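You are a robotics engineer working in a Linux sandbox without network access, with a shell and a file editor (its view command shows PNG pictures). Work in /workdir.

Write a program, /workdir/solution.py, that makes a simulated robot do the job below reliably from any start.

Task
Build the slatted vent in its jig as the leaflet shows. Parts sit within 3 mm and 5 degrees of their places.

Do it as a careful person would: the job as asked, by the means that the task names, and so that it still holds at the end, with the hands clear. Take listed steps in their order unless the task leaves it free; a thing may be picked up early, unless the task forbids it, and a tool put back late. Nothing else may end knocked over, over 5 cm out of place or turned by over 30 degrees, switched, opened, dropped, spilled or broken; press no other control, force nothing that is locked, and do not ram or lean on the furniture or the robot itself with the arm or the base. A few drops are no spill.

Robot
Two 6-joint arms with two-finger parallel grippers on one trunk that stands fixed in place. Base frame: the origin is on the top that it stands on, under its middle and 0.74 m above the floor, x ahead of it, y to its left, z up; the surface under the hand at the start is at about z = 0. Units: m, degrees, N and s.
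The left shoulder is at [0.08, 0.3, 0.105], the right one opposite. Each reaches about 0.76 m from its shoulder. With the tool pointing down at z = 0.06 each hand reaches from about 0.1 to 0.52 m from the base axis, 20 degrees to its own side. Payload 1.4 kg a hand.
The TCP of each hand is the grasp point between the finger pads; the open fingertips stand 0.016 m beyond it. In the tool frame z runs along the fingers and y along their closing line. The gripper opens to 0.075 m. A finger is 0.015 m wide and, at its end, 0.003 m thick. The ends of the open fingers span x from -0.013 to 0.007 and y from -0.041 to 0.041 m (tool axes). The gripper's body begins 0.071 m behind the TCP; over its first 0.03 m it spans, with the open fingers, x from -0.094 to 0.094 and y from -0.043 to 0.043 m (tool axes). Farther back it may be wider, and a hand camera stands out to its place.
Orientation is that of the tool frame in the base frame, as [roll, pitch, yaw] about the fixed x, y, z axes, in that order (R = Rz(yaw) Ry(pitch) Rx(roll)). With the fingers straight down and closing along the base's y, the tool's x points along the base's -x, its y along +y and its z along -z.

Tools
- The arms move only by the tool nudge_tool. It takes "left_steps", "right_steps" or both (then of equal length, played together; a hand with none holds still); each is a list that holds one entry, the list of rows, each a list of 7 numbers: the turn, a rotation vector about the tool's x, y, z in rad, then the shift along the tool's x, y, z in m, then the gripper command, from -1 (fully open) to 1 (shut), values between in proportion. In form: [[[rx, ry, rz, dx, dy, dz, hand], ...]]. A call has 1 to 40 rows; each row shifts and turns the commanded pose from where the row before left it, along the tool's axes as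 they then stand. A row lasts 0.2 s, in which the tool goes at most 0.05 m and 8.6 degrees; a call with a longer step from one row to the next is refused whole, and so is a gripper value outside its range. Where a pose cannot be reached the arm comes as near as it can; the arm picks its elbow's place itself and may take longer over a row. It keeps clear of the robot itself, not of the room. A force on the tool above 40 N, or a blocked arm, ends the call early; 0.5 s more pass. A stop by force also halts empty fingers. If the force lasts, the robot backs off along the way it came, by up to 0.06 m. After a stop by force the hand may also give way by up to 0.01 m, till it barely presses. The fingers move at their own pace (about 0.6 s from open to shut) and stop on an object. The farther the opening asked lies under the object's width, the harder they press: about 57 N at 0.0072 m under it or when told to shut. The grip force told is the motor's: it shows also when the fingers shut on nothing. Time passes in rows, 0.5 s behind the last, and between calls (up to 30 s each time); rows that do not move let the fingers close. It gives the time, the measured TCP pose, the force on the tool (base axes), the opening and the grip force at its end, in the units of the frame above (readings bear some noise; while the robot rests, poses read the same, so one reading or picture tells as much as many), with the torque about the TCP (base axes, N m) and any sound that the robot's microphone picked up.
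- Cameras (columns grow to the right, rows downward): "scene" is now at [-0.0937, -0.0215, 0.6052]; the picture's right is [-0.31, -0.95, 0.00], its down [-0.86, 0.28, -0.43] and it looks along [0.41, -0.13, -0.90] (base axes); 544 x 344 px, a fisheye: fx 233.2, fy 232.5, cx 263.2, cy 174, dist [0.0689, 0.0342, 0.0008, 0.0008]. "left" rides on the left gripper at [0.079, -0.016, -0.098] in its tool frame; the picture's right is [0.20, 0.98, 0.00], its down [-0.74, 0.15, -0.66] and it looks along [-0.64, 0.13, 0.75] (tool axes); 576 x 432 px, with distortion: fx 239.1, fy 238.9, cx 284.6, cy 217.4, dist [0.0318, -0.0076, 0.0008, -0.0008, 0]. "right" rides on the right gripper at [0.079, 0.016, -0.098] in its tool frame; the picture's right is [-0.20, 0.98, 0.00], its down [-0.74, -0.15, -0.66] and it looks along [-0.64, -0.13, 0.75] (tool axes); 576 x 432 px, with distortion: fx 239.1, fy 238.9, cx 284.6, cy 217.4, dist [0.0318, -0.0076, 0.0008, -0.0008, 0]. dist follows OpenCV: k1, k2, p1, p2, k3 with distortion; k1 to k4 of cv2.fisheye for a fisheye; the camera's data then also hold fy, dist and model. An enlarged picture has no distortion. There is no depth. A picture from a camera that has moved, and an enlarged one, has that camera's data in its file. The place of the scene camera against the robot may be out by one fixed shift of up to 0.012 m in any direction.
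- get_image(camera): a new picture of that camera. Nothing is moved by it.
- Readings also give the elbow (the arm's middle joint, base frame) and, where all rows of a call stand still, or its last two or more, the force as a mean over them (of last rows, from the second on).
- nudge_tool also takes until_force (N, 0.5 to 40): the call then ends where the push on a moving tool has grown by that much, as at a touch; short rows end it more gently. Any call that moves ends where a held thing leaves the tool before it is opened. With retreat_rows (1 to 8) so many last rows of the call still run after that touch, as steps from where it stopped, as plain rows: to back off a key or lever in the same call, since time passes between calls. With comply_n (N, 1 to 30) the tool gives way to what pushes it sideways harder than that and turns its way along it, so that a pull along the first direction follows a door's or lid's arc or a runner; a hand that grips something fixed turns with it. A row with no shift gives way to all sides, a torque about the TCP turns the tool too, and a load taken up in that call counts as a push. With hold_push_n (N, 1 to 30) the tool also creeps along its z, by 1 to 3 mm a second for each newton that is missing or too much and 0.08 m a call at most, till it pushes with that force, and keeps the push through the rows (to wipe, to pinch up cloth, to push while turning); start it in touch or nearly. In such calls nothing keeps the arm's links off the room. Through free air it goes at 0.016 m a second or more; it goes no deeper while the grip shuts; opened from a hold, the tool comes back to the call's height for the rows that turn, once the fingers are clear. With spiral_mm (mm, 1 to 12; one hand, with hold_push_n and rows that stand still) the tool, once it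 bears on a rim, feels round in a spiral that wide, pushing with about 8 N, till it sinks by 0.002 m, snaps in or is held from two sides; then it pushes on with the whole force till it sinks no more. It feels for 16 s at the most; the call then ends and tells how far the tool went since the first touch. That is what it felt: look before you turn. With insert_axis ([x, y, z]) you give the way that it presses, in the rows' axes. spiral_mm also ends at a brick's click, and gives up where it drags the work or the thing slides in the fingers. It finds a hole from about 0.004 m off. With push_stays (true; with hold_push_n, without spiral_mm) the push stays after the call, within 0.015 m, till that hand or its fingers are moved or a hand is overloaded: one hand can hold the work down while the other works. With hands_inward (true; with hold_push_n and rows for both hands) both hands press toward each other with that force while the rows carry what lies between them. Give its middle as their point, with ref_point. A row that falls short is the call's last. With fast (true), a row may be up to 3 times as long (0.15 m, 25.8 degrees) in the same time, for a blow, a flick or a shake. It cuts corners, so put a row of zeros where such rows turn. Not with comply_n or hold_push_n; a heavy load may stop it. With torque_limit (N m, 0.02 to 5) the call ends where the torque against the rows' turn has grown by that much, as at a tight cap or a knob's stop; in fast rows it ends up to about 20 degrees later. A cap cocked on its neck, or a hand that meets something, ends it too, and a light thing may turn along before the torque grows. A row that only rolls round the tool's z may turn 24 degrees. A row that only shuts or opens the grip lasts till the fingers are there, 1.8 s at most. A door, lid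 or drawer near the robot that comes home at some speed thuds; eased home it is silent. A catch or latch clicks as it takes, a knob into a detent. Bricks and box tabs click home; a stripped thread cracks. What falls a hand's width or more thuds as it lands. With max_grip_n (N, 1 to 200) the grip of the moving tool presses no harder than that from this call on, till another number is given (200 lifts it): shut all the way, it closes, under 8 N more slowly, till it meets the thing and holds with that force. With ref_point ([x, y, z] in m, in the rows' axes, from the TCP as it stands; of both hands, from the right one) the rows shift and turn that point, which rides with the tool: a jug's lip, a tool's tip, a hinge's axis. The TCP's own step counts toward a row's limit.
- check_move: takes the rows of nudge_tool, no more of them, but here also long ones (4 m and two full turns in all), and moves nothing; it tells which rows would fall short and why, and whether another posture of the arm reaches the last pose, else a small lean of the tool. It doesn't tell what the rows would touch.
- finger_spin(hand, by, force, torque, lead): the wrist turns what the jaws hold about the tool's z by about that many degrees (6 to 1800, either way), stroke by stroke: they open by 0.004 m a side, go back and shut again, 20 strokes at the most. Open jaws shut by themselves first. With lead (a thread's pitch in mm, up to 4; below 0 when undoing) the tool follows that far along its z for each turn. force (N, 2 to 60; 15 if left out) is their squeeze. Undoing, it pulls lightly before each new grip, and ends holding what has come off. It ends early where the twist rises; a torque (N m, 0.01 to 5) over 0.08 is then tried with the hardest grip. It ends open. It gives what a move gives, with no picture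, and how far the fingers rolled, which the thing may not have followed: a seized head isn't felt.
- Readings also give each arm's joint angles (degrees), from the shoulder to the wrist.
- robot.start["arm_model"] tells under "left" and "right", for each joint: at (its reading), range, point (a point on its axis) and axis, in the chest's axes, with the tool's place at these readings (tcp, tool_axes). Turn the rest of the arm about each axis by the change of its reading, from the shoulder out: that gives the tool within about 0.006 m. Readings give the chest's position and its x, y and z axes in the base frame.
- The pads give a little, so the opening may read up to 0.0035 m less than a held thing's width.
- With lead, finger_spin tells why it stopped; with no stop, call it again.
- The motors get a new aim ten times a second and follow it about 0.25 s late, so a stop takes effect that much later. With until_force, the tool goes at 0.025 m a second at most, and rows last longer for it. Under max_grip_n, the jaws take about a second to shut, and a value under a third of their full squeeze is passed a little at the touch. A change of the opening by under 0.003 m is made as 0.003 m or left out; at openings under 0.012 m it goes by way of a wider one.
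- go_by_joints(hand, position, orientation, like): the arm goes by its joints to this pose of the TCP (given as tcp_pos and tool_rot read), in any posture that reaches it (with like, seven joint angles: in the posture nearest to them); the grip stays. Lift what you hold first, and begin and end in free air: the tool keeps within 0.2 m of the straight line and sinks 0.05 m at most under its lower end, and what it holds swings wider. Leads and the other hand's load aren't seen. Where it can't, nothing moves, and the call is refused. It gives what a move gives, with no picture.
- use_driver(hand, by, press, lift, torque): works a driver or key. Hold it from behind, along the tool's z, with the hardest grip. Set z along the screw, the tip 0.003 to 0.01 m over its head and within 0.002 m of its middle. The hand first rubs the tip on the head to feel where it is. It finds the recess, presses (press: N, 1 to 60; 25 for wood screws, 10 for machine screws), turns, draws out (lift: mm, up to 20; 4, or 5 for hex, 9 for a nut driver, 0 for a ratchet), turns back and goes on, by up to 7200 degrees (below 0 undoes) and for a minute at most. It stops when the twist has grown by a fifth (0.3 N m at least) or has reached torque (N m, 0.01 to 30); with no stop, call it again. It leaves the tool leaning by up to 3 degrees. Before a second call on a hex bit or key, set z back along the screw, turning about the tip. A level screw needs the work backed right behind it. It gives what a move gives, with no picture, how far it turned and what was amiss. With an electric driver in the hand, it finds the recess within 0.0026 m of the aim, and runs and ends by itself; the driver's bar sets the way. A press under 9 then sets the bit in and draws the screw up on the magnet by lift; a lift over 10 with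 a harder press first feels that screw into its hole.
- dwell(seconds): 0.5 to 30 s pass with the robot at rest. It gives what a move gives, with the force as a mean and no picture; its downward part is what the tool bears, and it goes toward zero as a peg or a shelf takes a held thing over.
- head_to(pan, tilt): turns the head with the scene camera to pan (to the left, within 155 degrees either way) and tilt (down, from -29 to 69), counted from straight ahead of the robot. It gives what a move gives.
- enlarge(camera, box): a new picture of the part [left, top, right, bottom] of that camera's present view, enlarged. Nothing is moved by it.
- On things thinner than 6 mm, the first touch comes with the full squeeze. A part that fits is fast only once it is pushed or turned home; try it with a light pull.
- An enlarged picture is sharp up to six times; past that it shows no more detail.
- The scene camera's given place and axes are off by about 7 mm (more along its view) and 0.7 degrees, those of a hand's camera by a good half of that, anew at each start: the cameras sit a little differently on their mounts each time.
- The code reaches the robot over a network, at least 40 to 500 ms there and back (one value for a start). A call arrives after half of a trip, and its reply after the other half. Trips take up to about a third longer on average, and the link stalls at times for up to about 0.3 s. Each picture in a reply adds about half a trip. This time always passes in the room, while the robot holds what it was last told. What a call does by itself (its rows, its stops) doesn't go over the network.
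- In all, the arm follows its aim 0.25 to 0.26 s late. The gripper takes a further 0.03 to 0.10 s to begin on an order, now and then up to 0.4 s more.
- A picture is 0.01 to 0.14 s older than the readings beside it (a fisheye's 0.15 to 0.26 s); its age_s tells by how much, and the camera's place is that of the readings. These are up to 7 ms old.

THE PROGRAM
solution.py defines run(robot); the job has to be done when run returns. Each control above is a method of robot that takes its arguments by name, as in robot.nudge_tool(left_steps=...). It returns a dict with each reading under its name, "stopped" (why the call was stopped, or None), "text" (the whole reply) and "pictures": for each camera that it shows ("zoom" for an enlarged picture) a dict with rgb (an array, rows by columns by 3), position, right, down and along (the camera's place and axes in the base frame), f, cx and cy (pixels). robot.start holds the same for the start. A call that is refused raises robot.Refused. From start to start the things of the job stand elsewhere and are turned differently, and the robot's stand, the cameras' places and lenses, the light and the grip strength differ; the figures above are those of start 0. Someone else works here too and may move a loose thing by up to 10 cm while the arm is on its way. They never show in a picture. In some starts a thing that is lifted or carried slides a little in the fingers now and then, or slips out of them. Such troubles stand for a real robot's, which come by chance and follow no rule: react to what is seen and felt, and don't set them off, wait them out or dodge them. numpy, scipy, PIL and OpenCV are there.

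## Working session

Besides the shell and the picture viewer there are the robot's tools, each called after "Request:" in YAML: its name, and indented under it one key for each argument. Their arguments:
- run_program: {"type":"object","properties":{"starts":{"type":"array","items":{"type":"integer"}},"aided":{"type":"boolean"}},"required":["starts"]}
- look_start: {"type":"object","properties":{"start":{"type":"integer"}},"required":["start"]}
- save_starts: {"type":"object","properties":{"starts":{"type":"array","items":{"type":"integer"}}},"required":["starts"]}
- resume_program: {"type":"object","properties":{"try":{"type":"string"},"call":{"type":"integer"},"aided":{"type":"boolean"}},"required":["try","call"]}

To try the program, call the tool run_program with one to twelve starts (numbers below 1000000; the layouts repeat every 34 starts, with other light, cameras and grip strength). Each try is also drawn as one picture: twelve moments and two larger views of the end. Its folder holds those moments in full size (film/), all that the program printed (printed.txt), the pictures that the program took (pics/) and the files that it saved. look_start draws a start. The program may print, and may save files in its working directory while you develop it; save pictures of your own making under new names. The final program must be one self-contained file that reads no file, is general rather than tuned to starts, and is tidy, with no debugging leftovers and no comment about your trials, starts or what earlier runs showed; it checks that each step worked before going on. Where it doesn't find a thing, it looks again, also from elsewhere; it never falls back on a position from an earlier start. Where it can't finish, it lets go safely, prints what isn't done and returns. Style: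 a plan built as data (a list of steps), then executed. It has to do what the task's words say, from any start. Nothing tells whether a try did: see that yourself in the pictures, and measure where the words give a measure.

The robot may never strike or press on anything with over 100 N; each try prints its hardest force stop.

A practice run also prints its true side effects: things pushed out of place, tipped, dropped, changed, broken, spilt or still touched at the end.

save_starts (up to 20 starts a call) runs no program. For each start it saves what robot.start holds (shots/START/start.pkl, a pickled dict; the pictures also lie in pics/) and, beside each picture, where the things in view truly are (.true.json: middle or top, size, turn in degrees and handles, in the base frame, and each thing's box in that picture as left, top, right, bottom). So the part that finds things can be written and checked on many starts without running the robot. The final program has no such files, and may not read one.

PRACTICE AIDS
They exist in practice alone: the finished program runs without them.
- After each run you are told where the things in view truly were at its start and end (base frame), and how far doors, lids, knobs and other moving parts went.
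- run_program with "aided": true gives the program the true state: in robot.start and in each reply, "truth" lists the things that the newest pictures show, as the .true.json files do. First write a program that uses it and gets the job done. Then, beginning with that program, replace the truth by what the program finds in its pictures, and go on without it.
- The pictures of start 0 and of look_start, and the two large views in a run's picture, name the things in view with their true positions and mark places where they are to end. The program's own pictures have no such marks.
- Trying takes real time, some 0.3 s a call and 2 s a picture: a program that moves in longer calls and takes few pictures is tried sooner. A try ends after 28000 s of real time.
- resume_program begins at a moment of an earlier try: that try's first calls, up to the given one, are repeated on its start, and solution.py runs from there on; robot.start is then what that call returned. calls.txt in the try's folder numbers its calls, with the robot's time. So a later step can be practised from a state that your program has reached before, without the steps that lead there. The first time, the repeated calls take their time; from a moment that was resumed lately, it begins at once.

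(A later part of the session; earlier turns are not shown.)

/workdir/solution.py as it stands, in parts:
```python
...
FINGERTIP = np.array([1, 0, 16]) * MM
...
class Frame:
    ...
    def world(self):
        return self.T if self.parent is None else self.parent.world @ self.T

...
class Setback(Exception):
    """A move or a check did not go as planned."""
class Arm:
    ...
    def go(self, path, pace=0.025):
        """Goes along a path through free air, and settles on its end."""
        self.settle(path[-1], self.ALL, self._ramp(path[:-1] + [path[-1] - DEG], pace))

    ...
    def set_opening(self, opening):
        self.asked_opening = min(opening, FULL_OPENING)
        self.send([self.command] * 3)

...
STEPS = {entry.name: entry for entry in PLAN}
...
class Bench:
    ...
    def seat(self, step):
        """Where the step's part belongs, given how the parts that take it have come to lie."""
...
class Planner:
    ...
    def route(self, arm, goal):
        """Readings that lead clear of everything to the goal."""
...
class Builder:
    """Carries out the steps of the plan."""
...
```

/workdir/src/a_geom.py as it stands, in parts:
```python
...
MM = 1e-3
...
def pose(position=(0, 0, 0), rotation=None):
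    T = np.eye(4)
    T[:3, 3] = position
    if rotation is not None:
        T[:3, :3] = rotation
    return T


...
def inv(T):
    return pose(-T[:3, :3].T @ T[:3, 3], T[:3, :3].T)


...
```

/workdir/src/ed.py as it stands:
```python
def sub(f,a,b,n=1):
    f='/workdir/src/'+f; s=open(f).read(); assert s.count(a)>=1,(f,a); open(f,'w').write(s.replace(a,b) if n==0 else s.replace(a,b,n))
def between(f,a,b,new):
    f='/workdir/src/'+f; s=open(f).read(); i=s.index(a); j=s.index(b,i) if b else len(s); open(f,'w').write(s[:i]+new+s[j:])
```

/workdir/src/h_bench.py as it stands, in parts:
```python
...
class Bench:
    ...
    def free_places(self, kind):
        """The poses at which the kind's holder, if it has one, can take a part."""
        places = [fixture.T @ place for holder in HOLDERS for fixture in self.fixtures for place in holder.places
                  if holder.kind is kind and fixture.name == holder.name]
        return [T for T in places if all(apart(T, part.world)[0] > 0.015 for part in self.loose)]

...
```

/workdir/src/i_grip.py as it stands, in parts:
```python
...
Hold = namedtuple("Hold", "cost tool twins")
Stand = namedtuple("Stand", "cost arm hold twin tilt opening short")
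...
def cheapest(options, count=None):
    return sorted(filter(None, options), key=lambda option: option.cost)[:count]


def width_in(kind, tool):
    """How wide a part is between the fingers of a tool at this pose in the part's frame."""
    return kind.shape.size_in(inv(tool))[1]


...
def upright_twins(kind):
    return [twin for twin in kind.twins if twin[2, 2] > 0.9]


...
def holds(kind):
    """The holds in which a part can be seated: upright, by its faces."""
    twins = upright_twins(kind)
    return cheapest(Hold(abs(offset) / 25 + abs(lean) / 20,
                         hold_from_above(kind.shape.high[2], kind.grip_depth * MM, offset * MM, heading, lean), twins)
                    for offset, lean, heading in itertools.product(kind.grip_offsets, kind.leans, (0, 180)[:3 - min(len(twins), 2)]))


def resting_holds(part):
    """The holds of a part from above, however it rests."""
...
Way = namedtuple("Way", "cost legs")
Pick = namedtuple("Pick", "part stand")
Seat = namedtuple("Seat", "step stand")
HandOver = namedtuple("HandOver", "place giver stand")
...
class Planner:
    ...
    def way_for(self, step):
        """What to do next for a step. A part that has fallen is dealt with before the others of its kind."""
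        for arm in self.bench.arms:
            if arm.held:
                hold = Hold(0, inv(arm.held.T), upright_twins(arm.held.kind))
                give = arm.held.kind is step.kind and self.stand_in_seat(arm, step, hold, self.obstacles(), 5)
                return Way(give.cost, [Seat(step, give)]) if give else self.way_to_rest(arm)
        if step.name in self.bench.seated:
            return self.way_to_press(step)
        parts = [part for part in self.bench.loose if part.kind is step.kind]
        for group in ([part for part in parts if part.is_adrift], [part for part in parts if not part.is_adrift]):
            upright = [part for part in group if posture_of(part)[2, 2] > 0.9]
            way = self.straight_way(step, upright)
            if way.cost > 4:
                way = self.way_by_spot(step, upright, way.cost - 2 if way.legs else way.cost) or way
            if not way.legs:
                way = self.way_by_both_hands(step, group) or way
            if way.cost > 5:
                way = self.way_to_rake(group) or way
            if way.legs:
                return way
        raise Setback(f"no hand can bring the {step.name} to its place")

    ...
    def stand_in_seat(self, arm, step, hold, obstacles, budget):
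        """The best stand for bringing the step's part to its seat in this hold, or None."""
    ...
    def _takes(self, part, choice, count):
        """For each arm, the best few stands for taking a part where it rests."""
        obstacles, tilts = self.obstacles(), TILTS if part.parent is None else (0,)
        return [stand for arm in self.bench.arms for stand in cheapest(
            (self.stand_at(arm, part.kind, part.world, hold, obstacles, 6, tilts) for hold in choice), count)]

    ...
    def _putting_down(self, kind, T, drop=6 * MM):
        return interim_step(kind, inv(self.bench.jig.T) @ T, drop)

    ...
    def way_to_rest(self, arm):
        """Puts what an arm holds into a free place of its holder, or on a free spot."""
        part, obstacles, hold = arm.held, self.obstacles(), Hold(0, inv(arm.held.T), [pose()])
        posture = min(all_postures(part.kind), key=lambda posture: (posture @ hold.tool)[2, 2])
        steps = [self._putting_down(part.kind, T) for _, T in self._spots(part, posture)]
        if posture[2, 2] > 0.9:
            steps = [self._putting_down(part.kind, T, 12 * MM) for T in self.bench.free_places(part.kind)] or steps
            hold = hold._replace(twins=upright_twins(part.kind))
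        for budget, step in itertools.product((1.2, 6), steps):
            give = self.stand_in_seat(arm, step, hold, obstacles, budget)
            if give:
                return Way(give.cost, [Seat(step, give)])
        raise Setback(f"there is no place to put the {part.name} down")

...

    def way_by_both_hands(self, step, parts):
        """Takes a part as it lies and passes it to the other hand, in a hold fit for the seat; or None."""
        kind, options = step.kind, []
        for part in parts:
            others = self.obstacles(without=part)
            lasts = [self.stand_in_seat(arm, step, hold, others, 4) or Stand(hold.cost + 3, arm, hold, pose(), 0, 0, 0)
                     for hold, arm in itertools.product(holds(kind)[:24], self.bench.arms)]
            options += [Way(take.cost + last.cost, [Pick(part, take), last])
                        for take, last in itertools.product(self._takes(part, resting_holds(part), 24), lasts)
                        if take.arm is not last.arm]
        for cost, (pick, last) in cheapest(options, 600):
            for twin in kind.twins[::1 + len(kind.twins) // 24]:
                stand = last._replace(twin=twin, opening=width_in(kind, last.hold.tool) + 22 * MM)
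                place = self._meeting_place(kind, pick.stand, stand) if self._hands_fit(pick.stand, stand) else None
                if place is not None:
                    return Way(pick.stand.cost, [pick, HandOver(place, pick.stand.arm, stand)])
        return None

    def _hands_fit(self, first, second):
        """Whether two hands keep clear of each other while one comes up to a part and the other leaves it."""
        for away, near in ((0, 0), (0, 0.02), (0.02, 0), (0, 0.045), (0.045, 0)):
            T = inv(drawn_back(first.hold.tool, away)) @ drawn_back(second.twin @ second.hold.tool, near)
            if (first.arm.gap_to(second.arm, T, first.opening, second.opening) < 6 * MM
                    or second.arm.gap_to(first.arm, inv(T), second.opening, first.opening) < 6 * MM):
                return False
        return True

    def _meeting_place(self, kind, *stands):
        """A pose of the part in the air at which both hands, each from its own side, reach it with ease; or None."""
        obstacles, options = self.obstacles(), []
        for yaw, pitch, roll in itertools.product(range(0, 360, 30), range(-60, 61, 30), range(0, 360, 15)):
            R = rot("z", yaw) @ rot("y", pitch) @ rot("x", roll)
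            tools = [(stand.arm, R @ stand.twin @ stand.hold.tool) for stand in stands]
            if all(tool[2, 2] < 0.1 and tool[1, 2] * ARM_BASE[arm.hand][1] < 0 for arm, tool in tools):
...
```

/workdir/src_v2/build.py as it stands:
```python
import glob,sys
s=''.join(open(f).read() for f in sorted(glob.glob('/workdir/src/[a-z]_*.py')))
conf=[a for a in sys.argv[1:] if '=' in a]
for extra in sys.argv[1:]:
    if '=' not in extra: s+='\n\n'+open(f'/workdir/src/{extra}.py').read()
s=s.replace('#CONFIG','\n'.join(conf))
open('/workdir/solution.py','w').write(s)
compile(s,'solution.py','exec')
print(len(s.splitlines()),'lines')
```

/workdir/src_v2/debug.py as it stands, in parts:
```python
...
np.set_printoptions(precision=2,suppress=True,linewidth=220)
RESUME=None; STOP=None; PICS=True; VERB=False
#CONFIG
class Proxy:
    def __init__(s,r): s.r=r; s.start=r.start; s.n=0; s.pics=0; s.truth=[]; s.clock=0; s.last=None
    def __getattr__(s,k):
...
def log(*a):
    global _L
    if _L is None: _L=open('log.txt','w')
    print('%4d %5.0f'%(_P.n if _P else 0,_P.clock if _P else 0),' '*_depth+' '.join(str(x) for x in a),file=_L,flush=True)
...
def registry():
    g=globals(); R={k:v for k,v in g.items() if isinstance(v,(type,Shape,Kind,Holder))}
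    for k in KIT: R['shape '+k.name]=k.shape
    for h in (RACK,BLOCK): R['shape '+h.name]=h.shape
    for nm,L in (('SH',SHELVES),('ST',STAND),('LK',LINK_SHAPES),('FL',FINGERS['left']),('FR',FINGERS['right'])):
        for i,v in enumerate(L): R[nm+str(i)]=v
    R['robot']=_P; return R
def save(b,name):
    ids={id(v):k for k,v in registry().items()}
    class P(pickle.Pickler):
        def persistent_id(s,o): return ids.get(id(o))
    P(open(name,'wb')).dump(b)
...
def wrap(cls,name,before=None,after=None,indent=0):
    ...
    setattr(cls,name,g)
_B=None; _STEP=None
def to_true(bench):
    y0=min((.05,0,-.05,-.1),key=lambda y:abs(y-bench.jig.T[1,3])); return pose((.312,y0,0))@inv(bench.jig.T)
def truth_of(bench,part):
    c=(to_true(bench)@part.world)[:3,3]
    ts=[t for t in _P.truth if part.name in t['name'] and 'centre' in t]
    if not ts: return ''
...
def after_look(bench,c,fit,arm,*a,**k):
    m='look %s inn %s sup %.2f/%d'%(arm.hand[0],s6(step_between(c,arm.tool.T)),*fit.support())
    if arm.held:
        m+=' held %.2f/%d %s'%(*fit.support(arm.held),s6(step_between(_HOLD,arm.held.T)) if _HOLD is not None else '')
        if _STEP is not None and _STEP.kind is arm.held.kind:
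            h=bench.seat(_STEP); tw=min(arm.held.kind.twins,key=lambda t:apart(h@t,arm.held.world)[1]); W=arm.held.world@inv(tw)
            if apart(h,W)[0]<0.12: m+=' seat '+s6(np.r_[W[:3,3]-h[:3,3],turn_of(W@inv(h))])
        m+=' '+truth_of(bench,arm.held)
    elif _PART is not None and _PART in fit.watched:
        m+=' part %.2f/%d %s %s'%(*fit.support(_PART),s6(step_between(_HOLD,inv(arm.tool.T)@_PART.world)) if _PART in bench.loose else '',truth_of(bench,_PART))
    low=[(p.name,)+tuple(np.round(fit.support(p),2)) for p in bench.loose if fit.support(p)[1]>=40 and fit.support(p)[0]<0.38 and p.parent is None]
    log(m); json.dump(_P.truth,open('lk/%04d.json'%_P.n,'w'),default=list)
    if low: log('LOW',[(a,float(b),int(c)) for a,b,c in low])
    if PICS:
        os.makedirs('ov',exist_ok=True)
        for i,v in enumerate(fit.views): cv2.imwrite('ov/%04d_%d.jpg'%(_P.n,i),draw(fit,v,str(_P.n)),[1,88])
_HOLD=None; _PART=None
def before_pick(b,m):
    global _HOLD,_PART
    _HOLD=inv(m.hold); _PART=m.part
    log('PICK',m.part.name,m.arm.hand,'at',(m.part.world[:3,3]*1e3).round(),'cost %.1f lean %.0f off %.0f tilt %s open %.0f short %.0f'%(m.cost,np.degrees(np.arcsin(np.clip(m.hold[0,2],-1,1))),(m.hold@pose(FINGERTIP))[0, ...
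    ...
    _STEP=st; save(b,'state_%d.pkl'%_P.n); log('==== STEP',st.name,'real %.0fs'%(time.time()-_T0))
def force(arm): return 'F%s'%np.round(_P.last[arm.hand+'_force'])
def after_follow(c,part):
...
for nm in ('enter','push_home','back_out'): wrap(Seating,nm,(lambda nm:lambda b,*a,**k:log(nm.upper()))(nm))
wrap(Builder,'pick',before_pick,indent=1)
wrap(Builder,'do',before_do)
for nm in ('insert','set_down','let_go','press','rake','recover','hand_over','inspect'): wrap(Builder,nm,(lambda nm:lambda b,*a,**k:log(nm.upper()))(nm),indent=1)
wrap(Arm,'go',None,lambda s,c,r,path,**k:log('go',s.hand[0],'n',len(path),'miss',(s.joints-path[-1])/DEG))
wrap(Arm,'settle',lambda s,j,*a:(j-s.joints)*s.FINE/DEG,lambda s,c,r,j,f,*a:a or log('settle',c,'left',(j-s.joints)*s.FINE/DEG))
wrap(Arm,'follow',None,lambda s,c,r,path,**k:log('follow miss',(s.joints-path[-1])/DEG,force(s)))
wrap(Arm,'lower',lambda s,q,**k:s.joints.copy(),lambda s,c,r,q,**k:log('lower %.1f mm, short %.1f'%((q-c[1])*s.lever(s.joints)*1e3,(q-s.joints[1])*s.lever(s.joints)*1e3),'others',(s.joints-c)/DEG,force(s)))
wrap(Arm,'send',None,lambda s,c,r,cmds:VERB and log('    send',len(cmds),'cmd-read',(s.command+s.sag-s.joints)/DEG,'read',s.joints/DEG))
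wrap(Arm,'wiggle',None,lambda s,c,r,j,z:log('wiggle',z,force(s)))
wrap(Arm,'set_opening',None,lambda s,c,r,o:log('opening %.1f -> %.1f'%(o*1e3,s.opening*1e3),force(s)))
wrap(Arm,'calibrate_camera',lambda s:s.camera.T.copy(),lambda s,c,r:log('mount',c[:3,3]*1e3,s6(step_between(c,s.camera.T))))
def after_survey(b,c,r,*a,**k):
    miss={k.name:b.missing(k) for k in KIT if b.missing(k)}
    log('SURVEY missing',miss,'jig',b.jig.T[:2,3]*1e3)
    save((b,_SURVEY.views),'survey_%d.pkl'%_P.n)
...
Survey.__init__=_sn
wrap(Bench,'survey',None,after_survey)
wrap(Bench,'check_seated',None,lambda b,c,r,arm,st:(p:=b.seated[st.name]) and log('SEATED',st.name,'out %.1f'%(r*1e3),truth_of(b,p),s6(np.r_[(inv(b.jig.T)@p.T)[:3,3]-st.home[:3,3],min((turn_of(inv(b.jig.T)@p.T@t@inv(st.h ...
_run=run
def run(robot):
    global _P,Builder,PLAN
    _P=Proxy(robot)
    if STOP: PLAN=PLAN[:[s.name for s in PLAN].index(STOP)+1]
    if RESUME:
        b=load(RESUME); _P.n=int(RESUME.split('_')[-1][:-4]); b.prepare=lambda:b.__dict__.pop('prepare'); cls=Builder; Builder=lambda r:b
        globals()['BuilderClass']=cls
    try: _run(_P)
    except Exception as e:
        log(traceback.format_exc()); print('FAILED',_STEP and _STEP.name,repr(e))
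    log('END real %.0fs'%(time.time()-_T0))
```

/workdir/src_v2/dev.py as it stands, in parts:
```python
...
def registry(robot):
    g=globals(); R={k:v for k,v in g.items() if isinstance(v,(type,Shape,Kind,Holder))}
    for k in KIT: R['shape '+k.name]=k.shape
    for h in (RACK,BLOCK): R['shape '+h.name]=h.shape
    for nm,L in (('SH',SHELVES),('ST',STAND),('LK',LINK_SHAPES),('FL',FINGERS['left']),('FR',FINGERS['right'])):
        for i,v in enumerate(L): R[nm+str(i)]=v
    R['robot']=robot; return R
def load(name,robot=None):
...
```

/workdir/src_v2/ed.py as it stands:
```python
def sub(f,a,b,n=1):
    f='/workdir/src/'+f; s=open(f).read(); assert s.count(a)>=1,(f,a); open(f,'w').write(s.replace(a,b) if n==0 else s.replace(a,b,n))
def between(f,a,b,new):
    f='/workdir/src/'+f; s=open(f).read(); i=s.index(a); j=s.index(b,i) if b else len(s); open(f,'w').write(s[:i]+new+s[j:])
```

```bash
cd /workdir; cat > /tmp/e.py <<'EOF'
exec(open('/workdir/src/ed.py').read())
between('i_grip.py','        for arm in self.bench.arms:\n            if arm.held:','        if step.name in self.bench.seated','''        for arm in self.bench.arms:
            if arm.held:
                return (arm.held.kind is step.kind and self.way_from_hand(step, arm)) or self.way_to_rest(arm)
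''')
sub('i_grip.py','''            steps = [self._putting_down(part.kind, T, 12 * MM) for T in self.bench.free_places(part.kind)] or steps
            hold = hold._replace(twins=upright_twins(part.kind))
        for budget, step in itertools.product((1.2, 6), steps):
            give = self.stand_in_seat(arm, step, hold, obstacles, budget)
            if give:
                return Way(give.cost, [Seat(step, give)])
''','''            steps = [self._putting_down(part.kind, T, 12 * MM) for T in self.bench.free_places(part.kind)] + steps
            hold = hold._replace(twins=upright_twins(part.kind))
        for budget, step in itertools.product((2, 6), steps):
            give = self.stand_in_seat(arm, step, hold, obstacles, budget)
            if give:
                return Way(give.cost, [Seat(step, give)])
''')
between('i_grip.py','    def way_by_both_hands','    def _hands_fit','''    def way_by_both_hands(self, step, parts):
        """Takes a part as it lies and passes it to the other hand, if possible in a hold fit for the seat; or None."""
        pairs = []
        for part in parts:
            others = self.obstacles(without=part)
            lasts = [self.stand_in_seat(arm, step, hold, others, 5) or Stand(hold.cost + 5, arm, hold, pose(), 0, 0, 0)
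                     for hold, arm in itertools.product(holds(step.kind)[:24], self.bench.arms)]
            pairs += [(take, last, [Pick(part, take)])
                      for take, last in itertools.product(self._takes(part, resting_holds(part), 24), lasts)]
        return self._passing(step.kind, pairs)

    def way_from_hand(self, step, arm):
        """Seats the part that an arm holds, or passes it to a hand that can; or None."""
        obstacles, hold = self.obstacles(), Hold(0, inv(arm.held.T), upright_twins(step.kind))
        give = self.stand_in_seat(arm, step, hold, obstacles, 5)
        if give:
            return Way(give.cost, [Seat(step, give)])
        first = Stand(0, arm, hold, pose(), 0, arm.opening + 0.02, 0)
        lasts = cheapest(self.stand_in_seat(other, step, hold, obstacles, 5)
                         for hold, other in itertools.product(holds(step.kind), self.bench.arms))
        return self._passing(step.kind, [(first, last, []) for last in lasts])

    def _passing(self, kind, pairs):
        """The way through the cheapest pair of stands in which a part can pass from one hand to the other, or None."""
        pairs = sorted((pair for pair in pairs if pair[0].arm is not pair[1].arm), key=lambda pair: pair[0].cost + pair[1].cost)
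        for (first, last, legs), twin in itertools.product(pairs[:600], kind.twins[::1 + len(kind.twins) // 24]):
            stand = last._replace(twin=twin, opening=width_in(kind, last.hold.tool) + 22 * MM)
            place = self._meeting_place(kind, first, stand) if self._hands_fit(first, stand) else None
            if place is not None:
                return Way(first.cost, legs + [HandOver(place, first.arm, stand)])
        return None

''')
EOF
python3 /tmp/e.py
export OMP_NUM_THREADS=1 OPENBLAS_NUM_THREADS=1; (timeout 550 python3 /tmp/f1.py 3 "slat 1" "slat 4" "right end board" "left short facing" "far long facing" > /tmp/a.txt 2>&1 &  timeout 550 python3 /tmp/f1.py 2 "far jamb" "right end board" "slat 6" "far left dowel" "near right dowel" > /tmp/b.txt 2>&1; wait); cat /tmp/a.txt /tmp/b.txt
```

```text
slat 1 13 [241.01 -52.54  58.  ] [0. 1. 0.] l=>r(0.9)0.0 USED 0s
slat 1 3 [356.01 -99.64  58.  ] [0. 1. 0.] l=>r(1.6)0.0 USED 0s
slat 1 5 [309.77  42.85  18.  ] [0. 1. 0.] l=>r(1.5)0.0 USED 1s
slat 1 13 [ 296.91 -113.12   58.  ] [0. 1. 0.] l=>r(2.2)0.0 USED 1s
slat 4 10 [ 268.45 -270.96   15.7 ] [0. 1. 0.] r=>l(1.5)=>r(0.0)0.0 USED 0s
slat 4 10 [ 277.3  -316.01   15.7 ] [0. 1. 0.] r=>l(1.5)=>r(0.0)0.0 USED 1s
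slat 4 3 [ 285.12 -240.26   15.7 ] [0. 1. 0.] l=>r(3.5)0.0 USED 0s
slat 4 10 [ 260.51 -260.58   15.7 ] [0. 1. 0.] r=>l(1.5)=>r(0.0)0.0 USED 1s
right end board 10 [ 294.14 -101.15   18.  ] [0. 1. 0.] r=>l(1.8)=>r(0.0)0.0 USED 1s
right end board 13 [342.08 -15.74  18.  ] [0. 1. 0.] FAIL[right end board [[342.0, -16.0]]] other 8s
right end board 3 [389.71 -45.31  58.  ] [0. 1. 0.] l=>r(1.1)0.0 USED 0s
right end board 12 [508.7   3.4   0. ] [0. 1. 0.] r=>l(3.8)=>r(0.0)0.0 USED 1s
left short facing 3 [315.75 116.23  58.  ] [ 0.  0. -1.] r=>l(1.4)0.0 USED 1s
left short facing 13 [ 293.39 -318.59   15.7 ] [ 0.  0. -1.] r=>l(1.3)0.2 USED 0s
left short facing 5 [318.33 -32.6   56.83] [ 0.  0. -1.] r=>l(1.2)0.2 USED 1s
left short facing 10 [ 404.63 -275.59    0.  ] [ 0.  0. -1.] r=>l(1.3)0.2 USED 1s
far long facing 12 [305.37 295.83   0.  ] [ 0.  0. -1.] l=>r(1.4)0.3:s2 USED 0s
far long facing 10 [368.39 213.97   0.  ] [ 0.  0. -1.] l=>r(1.4)0.0 USED 0s
far long facing 10 [307.06 272.53   0.  ] [ 0.  0. -1.] l=>r(1.4)0.0 USED 0s
far long facing 5 [258.15 342.15   0.  ] [ 0.  0. -1.] l=>r(1.4)0.0 USED 0s
far jamb 15 [373.76 229.32   0.  ] [-0.  0. -1.] l=>r(0.5)0.0 USED 0s
far jamb 13 [437.03  75.2   46.  ] [ 0. -1.  0.] l=>r(1.8)0.0 USED 0s
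far jamb 13 [309.83 260.17   0.  ] [ 0. -1. -0.] l=>r(1.4)0.8 USED 0s
far jamb 15 [420.89 236.1    0.  ] [-0.  0. -1.] l=>r(0.5)0.0 USED 0s
right end board 13 [384.09  10.78  58.  ] [0. 1. 0.] l=>r(0.3)0.0 USED 0s
right end board 12 [ 308.51 -108.13   18.  ] [0. 1. 0.] r=>l(0.9)=>r(0.0)0.0 USED 1s
right end board 15 [481.46  97.21   0.  ] [0. 1. 0.] l=>r(2.2)0.0 USED 1s
right end board 15 [512.85  55.46   0.  ] [0. 1. 0.] r=>l(3.4)0.5 USED 1s
slat 6 5 [ 323.64 -373.12   15.7 ] [0. 1. 0.] r=>l(1.5)=>r(0.0)3.7:s30 USED 1s
slat 6 12 [ 280.   -337.49   15.7 ] [0. 1. 0.] r=>l(1.5)=>r(0.0)3.7:s30 USED 1s
slat 6 5 [ 301.05 -321.31   15.7 ] [0. 1. 0.] r=>l(1.5)=>r(0.0)3.7:s30 USED 1s
slat 6 10 [ 306.51 -274.04   15.7 ] [0. 1. 0.] r=>l(1.5)=>r(0.0)3.7:s30 USED 1s
far left dowel 15 [453.58 -68.97  14.  ] [-1.  0.  0.] r=>l(1.8)0.0 USED 1s
far left dowel 3 [464.43 -79.63  14.  ] [-1.  0.  0.] r=>l(1.8)0.0 USED 0s
far left dowel 15 [459.49 -24.25  14.  ] [-1.  0.  0.] r=>l(1.7)0.0 USED 1s
far left dowel 13 [470.98 -28.27  14.  ] [-1.  0.  0.] r=>l(1.9)0.0 USED 1s
near right dowel 10 [449.86 -71.49  14.  ] [-1.  0.  0.] r=>l(1.1)0.2 USED 1s
near right dowel 13 [ 390.47 -124.7    58.  ] [-1.  0.  0.] r=>l(1.1)0.4 USED 0s
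near right dowel 12 [ 444.29 -115.9    14.  ] [-1.  0.  0.] r=>l(1.0)0.1 USED 1s
near right dowel 5 [ 398.33 -155.41   18.  ] [-1.  0.  0.] r=>l(1.1)0.4 USED 1s
```

```bash
cd /workdir; cat > /tmp/e.py <<'EOF'
exec(open('/workdir/src/ed.py').read())
sub('debug.py','RESUME=None; STOP=None; PICS=True; VERB=False','RESUME=None; STOP=None; PICS=True; VERB=False; DROPS={}')
sub('debug.py',"        if _STEP is not None and _STEP.kind is arm.held.kind:\n            h=bench.seat(_STEP)","        if _GOAL is not None and _GOAL.kind is arm.held.kind:\n            h=bench.seat(_GOAL)")
sub('debug.py',"if _PART in bench.loose else ''","if _PART in bench.loose or _PART.is_adrift else ''")
sub('debug.py',"_B=None; _STEP=None","_B=None; _STEP=None; _GOAL=None")
between('debug.py','def before_pick','def force','''def tell(s):
    h=s.hold.tool
    return '%s cost %.1f z %s tip %s tilt %s open %.0f short %.0f'%(s.arm.hand,s.cost,h[:3,2].round(2),((h@pose(FINGERTIP))[:3,3]*1e3).round(),s.tilt,s.opening*1e3,s.short*1e3)
def before_pick(b,part,s):
    global _HOLD,_PART
    _HOLD=inv(s.hold.tool); _PART=part
    log('PICK',part.name,'at',(part.world[:3,3]*1e3).round(),'up',part.world[2,:3].round(2),tell(s))
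def before_push(b,part,s,shift):
    global _HOLD,_PART
    _HOLD=inv(s.hold.tool); _PART=part
    log('PUSH',part.name,'at',(part.world[:3,3]*1e3).round(),'by',(shift*1e3).round(),tell(s))
def before_hand(b,place,giver,s):
    global _HOLD,_PART
    _HOLD=inv(s.twin@s.hold.tool); _PART=giver.held
    log('HAND_OVER',(place[:3,3]*1e3).round(),tell(s))
def before_seat(b,st,s):
    global _GOAL,_HOLD
    _GOAL=st; _HOLD=inv(s.hold.tool); log('INSERT' if st.name in STEPS else 'SET_DOWN',(b.bench.seat(st)[:3,3]*1e3).round(),tell(s))
def before_do(b,st):
    global _STEP
    save(b,'state_%d.pkl'%_P.n)
    if st is not _STEP: log('==== STEP',st.name,'real %.0fs'%(time.time()-_T0))
    _STEP=st
_travel=Builder.travel
def travel(b,arm,goal):
    if arm.held and _STEP and _STEP.name in DROPS and goal is not None:
        f=DROPS.pop(_STEP.name)
        if f is None: f=np.random.default_rng([int(abs(v)*1e4) for v in _P.start['left_tcp_pos']]+[_P.n]).random()
        path=np.array([arm.joints]+b.planner.route(arm,goal)); d=np.r_[0,np.cumsum(np.abs(np.diff(path,axis=0)).max(1)+1e-9)]
        mid=np.array([np.interp(f*d[-1],d,c) for c in path.T]); arm.go([q for q,e in zip(path[1:],d[1:]) if e<f*d[-1]]+[mid])
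        log('INJECT drop',round(f,2),(arm.held.world[:3,3]*1e3).round()); arm.set_opening(arm.opening+0.014); arm.set_opening(0)
        raise Setback('injected drop')
    _travel(b,arm,goal)
Builder.travel=travel
''')
between('debug.py',"wrap(Builder,'pick'","wrap(Arm,'go'","""wrap(Builder,'pick',before_pick,indent=1)
wrap(Builder,'push',before_push,indent=1)
wrap(Builder,'hand_over',before_hand,indent=1)
wrap(Builder,'seat',before_seat,indent=1)
wrap(Builder,'advance',before_do)
for nm in ('recover','search','withdraw'): wrap(Builder,nm,(lambda nm:lambda b,*a,**k:log(nm.upper()))(nm),indent=1)
wrap(Planner,'way_for',lambda *a:time.time(),lambda p,c,r,st:time.time()-c>3 and log('planned in %.0fs'%(time.time()-c)))
wrap(Bench,'find_in_seat',lambda b,st,l:st.name in b.seated,lambda b,c,r,st,l:not c and st.name in b.seated and log('FOUND_IN_SEAT',st.name,b.seated[st.name].stand_out))
wrap(Bench,'_fit_in_guides',None,lambda b,c,r,p,st,v:log('presence %.1f'%r))
""")
sub('debug.py',"log('SURVEY missing',miss,'jig',b.jig.T[:2,3]*1e3)","log('SURVEY missing',miss,'jig',b.jig.T[:2,3]*1e3,[(p.name,((to_true(b)@p.world)[:3,3]*1e3).round().tolist(),p.world[2,:3].round(2).tolist(),truth_of(b,p)) for p in b.loose if p.is_adrift])")
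sub('debug.py',"wrap(Bench,'survey',None,after_survey)","wrap(Bench,'find_missing',None,after_survey)")
sub('debug.py',"'out %.1f'%(r*1e3)","'out %.1f'%(p.stand_out*1e3)")
sub('debug.py',"b.prepare=lambda:b.__dict__.pop('prepare')","b.troubles=(Setback,robot.Refused,np.linalg.LinAlgError); b.prepare=lambda:b.__dict__.pop('prepare')")
sub('debug.py',"s.r=r; s.start=r.start;","s.r=r; s.start=r.start; s.Refused=r.Refused;")
sub('debug.py',"R['robot']=_P; return R","R['robot']=_P; R['Refused']=_P.Refused; return R")
sub('dev.py',"R['robot']=robot; return R","R['robot']=robot; R['Refused']=RuntimeError; return R")
EOF
python3 /tmp/e.py; sed -i "s/'PRESS','RAKE',/'PUSH','INJECT','FOUND_IN_SEAT','RECOVER',/" sm; python3 src/build.py debug "STOP='left end board'" "DROPS={'far jamb':0.9,'left end board':0.3}"; python3 -m pyflakes solution.py 2>/dev/null | head
```

```text
2420 lines
```

Request:
run_program:
  starts: [3,10]
  aided: true

```text
start 3: the program ran to its end; ended at 694 s after 359 calls; force stops 0; side effects: none; picture: runs/019_start3/film.png
truly, at the start (base frame, m): near jamb middle [0.388, 0.215, 0.023], turned -4.0 degrees; end board middle [0.427, 0.108, 0.023], turned -9.0 degrees; long facing middle [0.315, 0.335, 0.006], turned 3.0 degrees; short facing middle [0.429, -0.288, 0.006], turned -1.0 degrees; far jamb middle [0.408, 0.261, 0.023], turned 0.0 degrees; end board middle [0.499, 0.1, 0.023], turned -23.0 degrees; long facing middle [0.226, 0.43, 0.006], turned -180.0 degrees; short facing middle [0.499, -0.32, 0.006], turned 9.0 degrees; cedar slat middle [0.288, -0.217, 0.028], turned -90.0 degrees; cedar slat middle [0.288, -0.255, 0.028], turned -90.0 degrees; cedar slat middle [0.288, -0.293, 0.028], turned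 -90.0 degrees; cedar slat middle [0.288, -0.331, 0.028], turned -90.0 degrees; cedar slat middle [0.288, -0.369, 0.028], turned -90.0 degrees; cedar slat middle [0.288, -0.407, 0.028], turned -90.0 degrees; dowel middle [0.465, -0.073, 0.022], turned -90.0 degrees; dowel middle [0.465, -0.111, 0.022], turned -90.0 degrees
truly, at the end (base frame, m): near jamb middle [0.243, 0.0, 0.035], turned -90.0 degrees; end board middle [0.443, 0.107, 0.006], turned 156.0 degrees; long facing middle [0.315, 0.335, 0.006], turned 3.0 degrees; short facing middle [0.429, -0.288, 0.006], turned -1.0 degrees; far jamb middle [0.381, 0.0, 0.035], turned -90.0 degrees; end board middle [0.501, 0.058, 0.006], turned -92.0 degrees; long facing middle [0.226, 0.43, 0.006], turned -180.0 degrees; short facing middle [0.499, -0.32, 0.006], turned 9.0 degrees; cedar slat middle [0.288, -0.217, 0.028], turned -90.0 degrees; cedar slat middle [0.288, -0.255, 0.028], turned -90.0 degrees; cedar slat middle [0.288, -0.293, 0.028], turned -90.0 degrees; cedar slat middle [0.288, -0.331, 0.028], turned -90.0 degrees; cedar slat middle [0.288, -0.369, 0.028], turned -90.0 degrees; cedar slat middle [0.288, -0.407, 0.028], turned -90.0 degrees
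Setback: the left arm was stopped (stopped in row 6 (left hand): the held thing left the tool; the commanded pose is now the measured one).
Setback: injected drop.
Setback: injected drop.
Setback: no hand can bring the left end board to its place.
Setback: no hand can bring the left end board to its place.
Setback: no hand can bring the left end board to its place.
Setback: no hand can bring the left end board to its place.
Setback: no hand can bring the left end board to its place.
Setback: no hand can bring the left end board to its place.
Setback: no hand can bring the left end board to its place.
Setback: no hand can bring the left end board to its place.
Setback: no hand can bring the left end board to its place.
Setback: no hand can bring the left end board to its place.
Setback: no hand can bring the left end board to its place.
Setback: no hand can bring the left end board to its place.
Setback: no hand can bring the left end board to its place.
Not done: left end board.

start 10: the program ran to its end; ended at 855 s after 400 calls; force stops 0; side effects: none; picture: runs/019_start10/film.png
truly, at the start (base frame, m): near jamb middle [0.295, 0.173, 0.023], turned -4.0 degrees; end board middle [0.448, 0.064, 0.023], turned -30.0 degrees; long facing middle [0.391, 0.285, 0.006], turned 4.0 degrees; short facing middle [0.404, -0.384, 0.006], turned -175.0 degrees; far jamb middle [0.287, 0.229, 0.023], turned 0.0 degrees; end board middle [0.54, -0.153, 0.023], turned 2.0 degrees; long facing middle [0.302, 0.415, 0.006], turned 166.0 degrees; short facing middle [0.491, -0.35, 0.006], turned 6.0 degrees; cedar slat middle [0.288, -0.267, 0.028], turned -90.0 degrees; cedar slat middle [0.288, -0.305, 0.028], turned -90.0 degrees; cedar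 slat middle [0.288, -0.343, 0.028], turned -90.0 degrees; cedar slat middle [0.288, -0.381, 0.028], turned -90.0 degrees; cedar slat middle [0.288, -0.419, 0.028], turned -90.0 degrees; cedar slat middle [0.288, -0.457, 0.028], turned -90.0 degrees; dowel middle [0.465, -0.085, 0.022], turned -90.0 degrees; dowel middle [0.465, -0.123, 0.022], turned -90.0 degrees
truly, at the end (base frame, m): near jamb middle [0.243, -0.05, 0.035], turned -90.0 degrees; end board middle [0.46, 0.037, 0.006], turned 79.0 degrees; long facing middle [0.391, 0.285, 0.006], turned 4.0 degrees; short facing middle [0.404, -0.384, 0.006], turned -175.0 degrees; far jamb middle [0.381, -0.05, 0.035], turned -90.0 degrees; end board middle [0.54, -0.153, 0.023], turned 2.0 degrees; long facing middle [0.302, 0.415, 0.006], turned 166.0 degrees; short facing middle [0.491, -0.35, 0.006], turned 6.0 degrees; cedar slat middle [0.288, -0.267, 0.028], turned -90.0 degrees; cedar slat middle [0.288, -0.305, 0.028], turned -90.0 degrees; cedar slat middle [0.288, -0.343, 0.028], turned -90.0 degrees; cedar slat middle [0.288, -0.381, 0.028], turned -90.0 degrees; cedar slat middle [0.288, -0.419, 0.028], turned -90.0 degrees; cedar slat middle [0.288, -0.457, 0.028], turned -90.0 degrees; dowel middle [0.465, -0.085, 0.022], turned -90.0 degrees; dowel middle [0.465, -0.123, 0.022], turned -90.0 degrees
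Setback: injected drop.
Setback: injected drop.
Setback: the end board is not where it was.
Setback: the end board is not where it was.
Setback: the end board is not where it was.
Setback: the end board is not where it was.
Setback: the end board is not where it was.
Setback: the end board is not where it was.
Setback: the end board is not where it was.
Setback: the end board is not where it was.
Setback: the end board is not where it was.
Setback: the end board is not where it was.
Setback: the end board is not where it was.
Setback: the end board is not where it was.
Setback: the end board is not where it was.
Not done: left end board.
```

```bash
cd /workdir; grep -E "STEP|PICK|SETBACK|SURVEY|INJECT|SEATED|HAND_OVER|PUSH|INSERT|SET_DOWN|planned|STOPPED|LOW" runs/019_start3/log.txt | cut -c1-330 | head -40; echo; grep -E "STEP|PICK|SETBACK|SURVEY|INJECT|SEATED|HAND_OVER|PUSH|INSERT|SET_DOWN|planned|STOPPED|LOW" runs/019_start10/log.txt | cut -c1-330 | head -30
```

```text
  23    46 SURVEY missing {} jig [321.23   6.64] []
  32    91 ==== STEP near jamb real 41s
  32    91 PICK near jamb at [396. 223.  23.] up [0. 0. 1.] left cost 0.0 z [ 0.  0. -1.] tip [ 0.  0. -1.] tilt 0 open 38 short 0
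  45   122 INSERT [252.   6.  35.] left cost 0.0 z [ 0.  0. -1.] tip [ 0.  0. -1.] tilt 0 open 28 short 0
  82   188  PUSH_HOME
  90   198  SEATED near jamb out 0.9 est-true [-0.4 -0.6  0.4] y-90.0 t0 [ -0.2  -0.6   0.4| 0.17 -0.24  0.08]
  90   198 ==== STEP far jamb real 104s
  90   198 PICK far jamb at [417. 268.  23.] up [0. 0. 1.] left cost 0.5 z [ 0.17  0.   -0.98] tip [ 0.  0. -0.] tilt 0 open 38 short 0
  99   218  STOPPED stopped in row 6 (left hand): the held thing left the tool; the commanded pose is now the measured one
  99   218  SETBACK the left arm was stopped (stopped in row 6 (left hand): the held thing left the tool; the commanded pose is now the measured one)
 111   239   SURVEY missing {} jig [321.23   6.64] []
 111   239 PICK far jamb at [415. 269.  23.] up [0. 0. 1.] left cost 1.0 z [ 0.34  0.   -0.94] tip [0. 0. 1.] tilt 0 open 38 short 0
 123   266 INSERT [390.   7.  35.] left cost 1.0 z [ 0.34  0.   -0.94] tip [0. 0. 1.] tilt 0 open 28 short 0
 124   270  INJECT drop 0.9 [399.  36.  81.]
 126   273  SETBACK injected drop
 137   287   SURVEY missing {'end board': 1} jig [321.23   6.64] [('far jamb', [439.0, 37.0, 22.0], [-0.0, -1.0, 0.07], 'est-true [-0.   0.3  0.3] y-92.0 t87')]
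 138   287   SURVEY missing {'end board': 1} jig [321.23   6.64] [('far jamb', [439.0, 37.0, 22.0], [-0.0, -1.0, 0.07], 'est-true [-0.   0.3  0.3] y-92.0 t87')]
 139   287   SURVEY missing {'end board': 1} jig [321.23   6.64] [('far jamb', [439.0, 37.0, 22.0], [-0.0, -1.0, 0.07], 'est-true [-0.   0.3  0.3] y-92.0 t87')]
 140   287   SURVEY missing {'end board': 1} jig [321.23   6.64] [('far jamb', [439.0, 37.0, 22.0], [-0.0, -1.0, 0.07], 'est-true [-0.   0.3  0.3] y-92.0 t87')]
 141   287   SURVEY missing {'end board': 1} jig [321.23   6.64] [('far jamb', [439.0, 37.0, 22.0], [-0.0, -1.0, 0.07], 'est-true [-0.   0.3  0.3] y-92.0 t87')]
 142   287   SURVEY missing {'end board': 1} jig [321.23   6.64] [('far jamb', [439.0, 37.0, 22.0], [-0.0, -1.0, 0.07], 'est-true [-0.   0.3  0.3] y-92.0 t87')]
 143   287   SURVEY missing {'end board': 1} jig [321.23   6.64] [('far jamb', [439.0, 37.0, 22.0], [-0.0, -1.0, 0.07], 'est-true [-0.   0.3  0.3] y-92.0 t87')]
 144   287   SURVEY missing {'end board': 1} jig [321.23   6.64] [('far jamb', [439.0, 37.0, 22.0], [-0.0, -1.0, 0.07], 'est-true [-0.   0.3  0.3] y-92.0 t87')]
 145   287   SURVEY missing {'end board': 1} jig [321.23   6.64] [('far jamb', [439.0, 37.0, 22.0], [-0.0, -1.0, 0.07], 'est-true [-0.   0.3  0.3] y-92.0 t87')]
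 145   287 planned in 4s
 145   287 PUSH far jamb at [448.  45.  22.] by [ 2. 63.  0.] right cost 0.0 z [ 0.    1.   -0.07] tip [163.   3.  -0.] tilt 0 open 0 short 0
 162   341  SURVEY missing {'end board': 1} jig [321.23   6.64] [('far jamb', [436.0, 88.0, 22.0], [0.0, -1.0, 0.06], 'est-true [-0.1  0.4 -0.2] y-90.0 t87')]
 163   341  SURVEY missing {'end board': 1} jig [321.23   6.64] [('far jamb', [436.0, 88.0, 22.0], [0.0, -1.0, 0.06], 'est-true [-0.1  0.4 -0.2] y-90.0 t87')]
 164   341  SURVEY missing {'end board': 1} jig [321.23   6.64] [('far jamb', [436.0, 88.0, 22.0], [0.0, -1.0, 0.06], 'est-true [-0.1  0.4 -0.2] y-90.0 t87')]
 165   341  SURVEY missing {'end board': 1} jig [321.23   6.64] [('far jamb', [436.0, 88.0, 22.0], [0.0, -1.0, 0.06], 'est-true [-0.1  0.4 -0.2] y-90.0 t87')]
 166   341  SURVEY missing {'end board': 1} jig [321.23   6.64] [('far jamb', [436.0, 88.0, 22.0], [0.0, -1.0, 0.06], 'est-true [-0.1  0.4 -0.2] y-90.0 t87')]
 167   341  SURVEY missing {'end board': 1} jig [321.23   6.64] [('far jamb', [436.0, 88.0, 22.0], [0.0, -1.0, 0.06], 'est-true [-0.1  0.4 -0.2] y-90.0 t87')]
 168   341  SURVEY missing {'end board': 1} jig [321.23   6.64] [('far jamb', [436.0, 88.0, 22.0], [0.0, -1.0, 0.06], 'est-true [-0.1  0.4 -0.2] y-90.0 t87')]
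 169   341  SURVEY missing {'end board': 1} jig [321.23   6.64] [('far jamb', [436.0, 88.0, 22.0], [0.0, -1.0, 0.06], 'est-true [-0.1  0.4 -0.2] y-90.0 t87')]
 170   341  SURVEY missing {'end board': 1} jig [321.23   6.64] [('far jamb', [436.0, 88.0, 22.0], [0.0, -1.0, 0.06], 'est-true [-0.1  0.4 -0.2] y-90.0 t87')]
 170   341 PICK far jamb at [445.  96.  22.] up [ 0.   -1.    0.06] left cost 1.6 z [-0.  1. -0.] tip [-90.   7.  -0.] tilt 0 open 66 short 0
 180   374 HAND_OVER [260.   0. 200.] right cost 0.5 z [-0.17  0.   -0.98] tip [ 0.  0. -0.] tilt 0 open 40 short 0
 192   401  LOW [('end board', 0.36, 77)]
 199   412 INSERT [390.   7.  35.] right cost 0.0 z [-0.13  0.01 -0.99] tip [9. 0. 3.] tilt 0 open 30 short 0
 227   466  PUSH_HOME

  23    46 SURVEY missing {} jig [312.9  -47.87] []
  32    92 ==== STEP near jamb real 41s
  32    92 PICK near jamb at [294. 176.  23.] up [-0.  0.  1.] left cost 0.0 z [ 0.  0. -1.] tip [ 0.  0. -1.] tilt 0 open 38 short 0
  45   124 INSERT [244. -48.  35.] left cost 0.0 z [ 0.  0. -1.] tip [ 0.  0. -1.] tilt 0 open 28 short 0
  66   163  PUSH_HOME
  74   173  SEATED near jamb out 0.5 est-true [-0.1 -0.5  0.4] y-90.0 t0 [  0.1  -0.5   0.4| 0.04 -0.13  0.09]
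  74   173 ==== STEP far jamb real 87s
  74   173 PICK far jamb at [286. 232.  23.] up [0. 0. 1.] left cost 1.0 z [ 0.34  0.   -0.94] tip [0. 0. 1.] tilt 0 open 38 short 0
  88   198 INSERT [382. -47.  35.] left cost 1.0 z [ 0.34  0.   -0.94] tip [0. 0. 1.] tilt 0 open 28 short 0
  89   203  INJECT drop 0.9 [382. -12.  93.]
  91   207  SETBACK injected drop
 102   221   SURVEY missing {} jig [312.9  -47.87] [('far jamb', [420.0, -11.0, 26.0], [-0.01, -1.0, -0.07], 'est-true [ 0.5 -0.3 -0.1] y-82.0 t94'), ('end board', [439.0, 55.0, 40.0], [-0.16, 0.98, -0.06], 'est-true [-31.3  -2.3  34.1] y157.0 t90')]
 102   221 PICK far jamb at [420.  -8.  26.] up [-0.01 -1.   -0.07] left cost 3.5 z [ 0.5   0.87 -0.  ] tip [60.  4. -0.] tilt 0 open 66 short 0
 115   258 HAND_OVER [260.   0. 200.] right cost 0.0 z [-0.  0. -1.] tip [ 0.  0. -1.] tilt 0 open 40 short 0
 134   298 INSERT [382. -47.  35.] right cost 0.0 z [ 0.    0.01 -1.  ] tip [0. 0. 1.] tilt 0 open 29 short 0
 165   356  PUSH_HOME
 173   366  SEATED far jamb out 0.4 est-true [ 0.3  0.2 -0. ] y-90.0 t0 [  0.1   0.2  -0.0| 0.19  0.06  0.11]
 173   366 ==== STEP left end board real 200s
 173   366 PICK end board at [470.  60.   6.] up [-0.    1.   -0.01] left cost 2.8 z [-0.26 -0.97 -0.  ] tip [18. -2. -0.] tilt 0 open 66 short 0
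 189   405 HAND_OVER [260.   0. 200.] right cost 1.7 z [ 0.34  0.   -0.94] tip [-15.   0.   5.] tilt 0 open 34 short 0
 190   409  INJECT drop 0.3 [432.  14. 138.]
 192   412  SETBACK injected drop
 202   424   SURVEY missing {} jig [312.9  -47.87] []
 202   424 PICK end board at [445.  36.  23.] up [0. 0. 1.] left cost 0.5 z [ 0.  0. -1.] tip [0. 0. 3.] tilt 0 open 32 short 0
 204   438  LOW [('end board', 0.32, 91)]
 206   441  LOW [('end board', 0.29, 98)]
 206   441  SETBACK the end board is not where it was
 216   454   SURVEY missing {} jig [312.9  -47.87] []
 216   454 PICK end board at [445.  36.  23.] up [0. 0. 1.] left cost 1.1 z [ 0.  0. -1.] tip [-15.   0.   3.] tilt 0 open 32 short 0
 218   468  LOW [('end board', 0.3, 97)]
```

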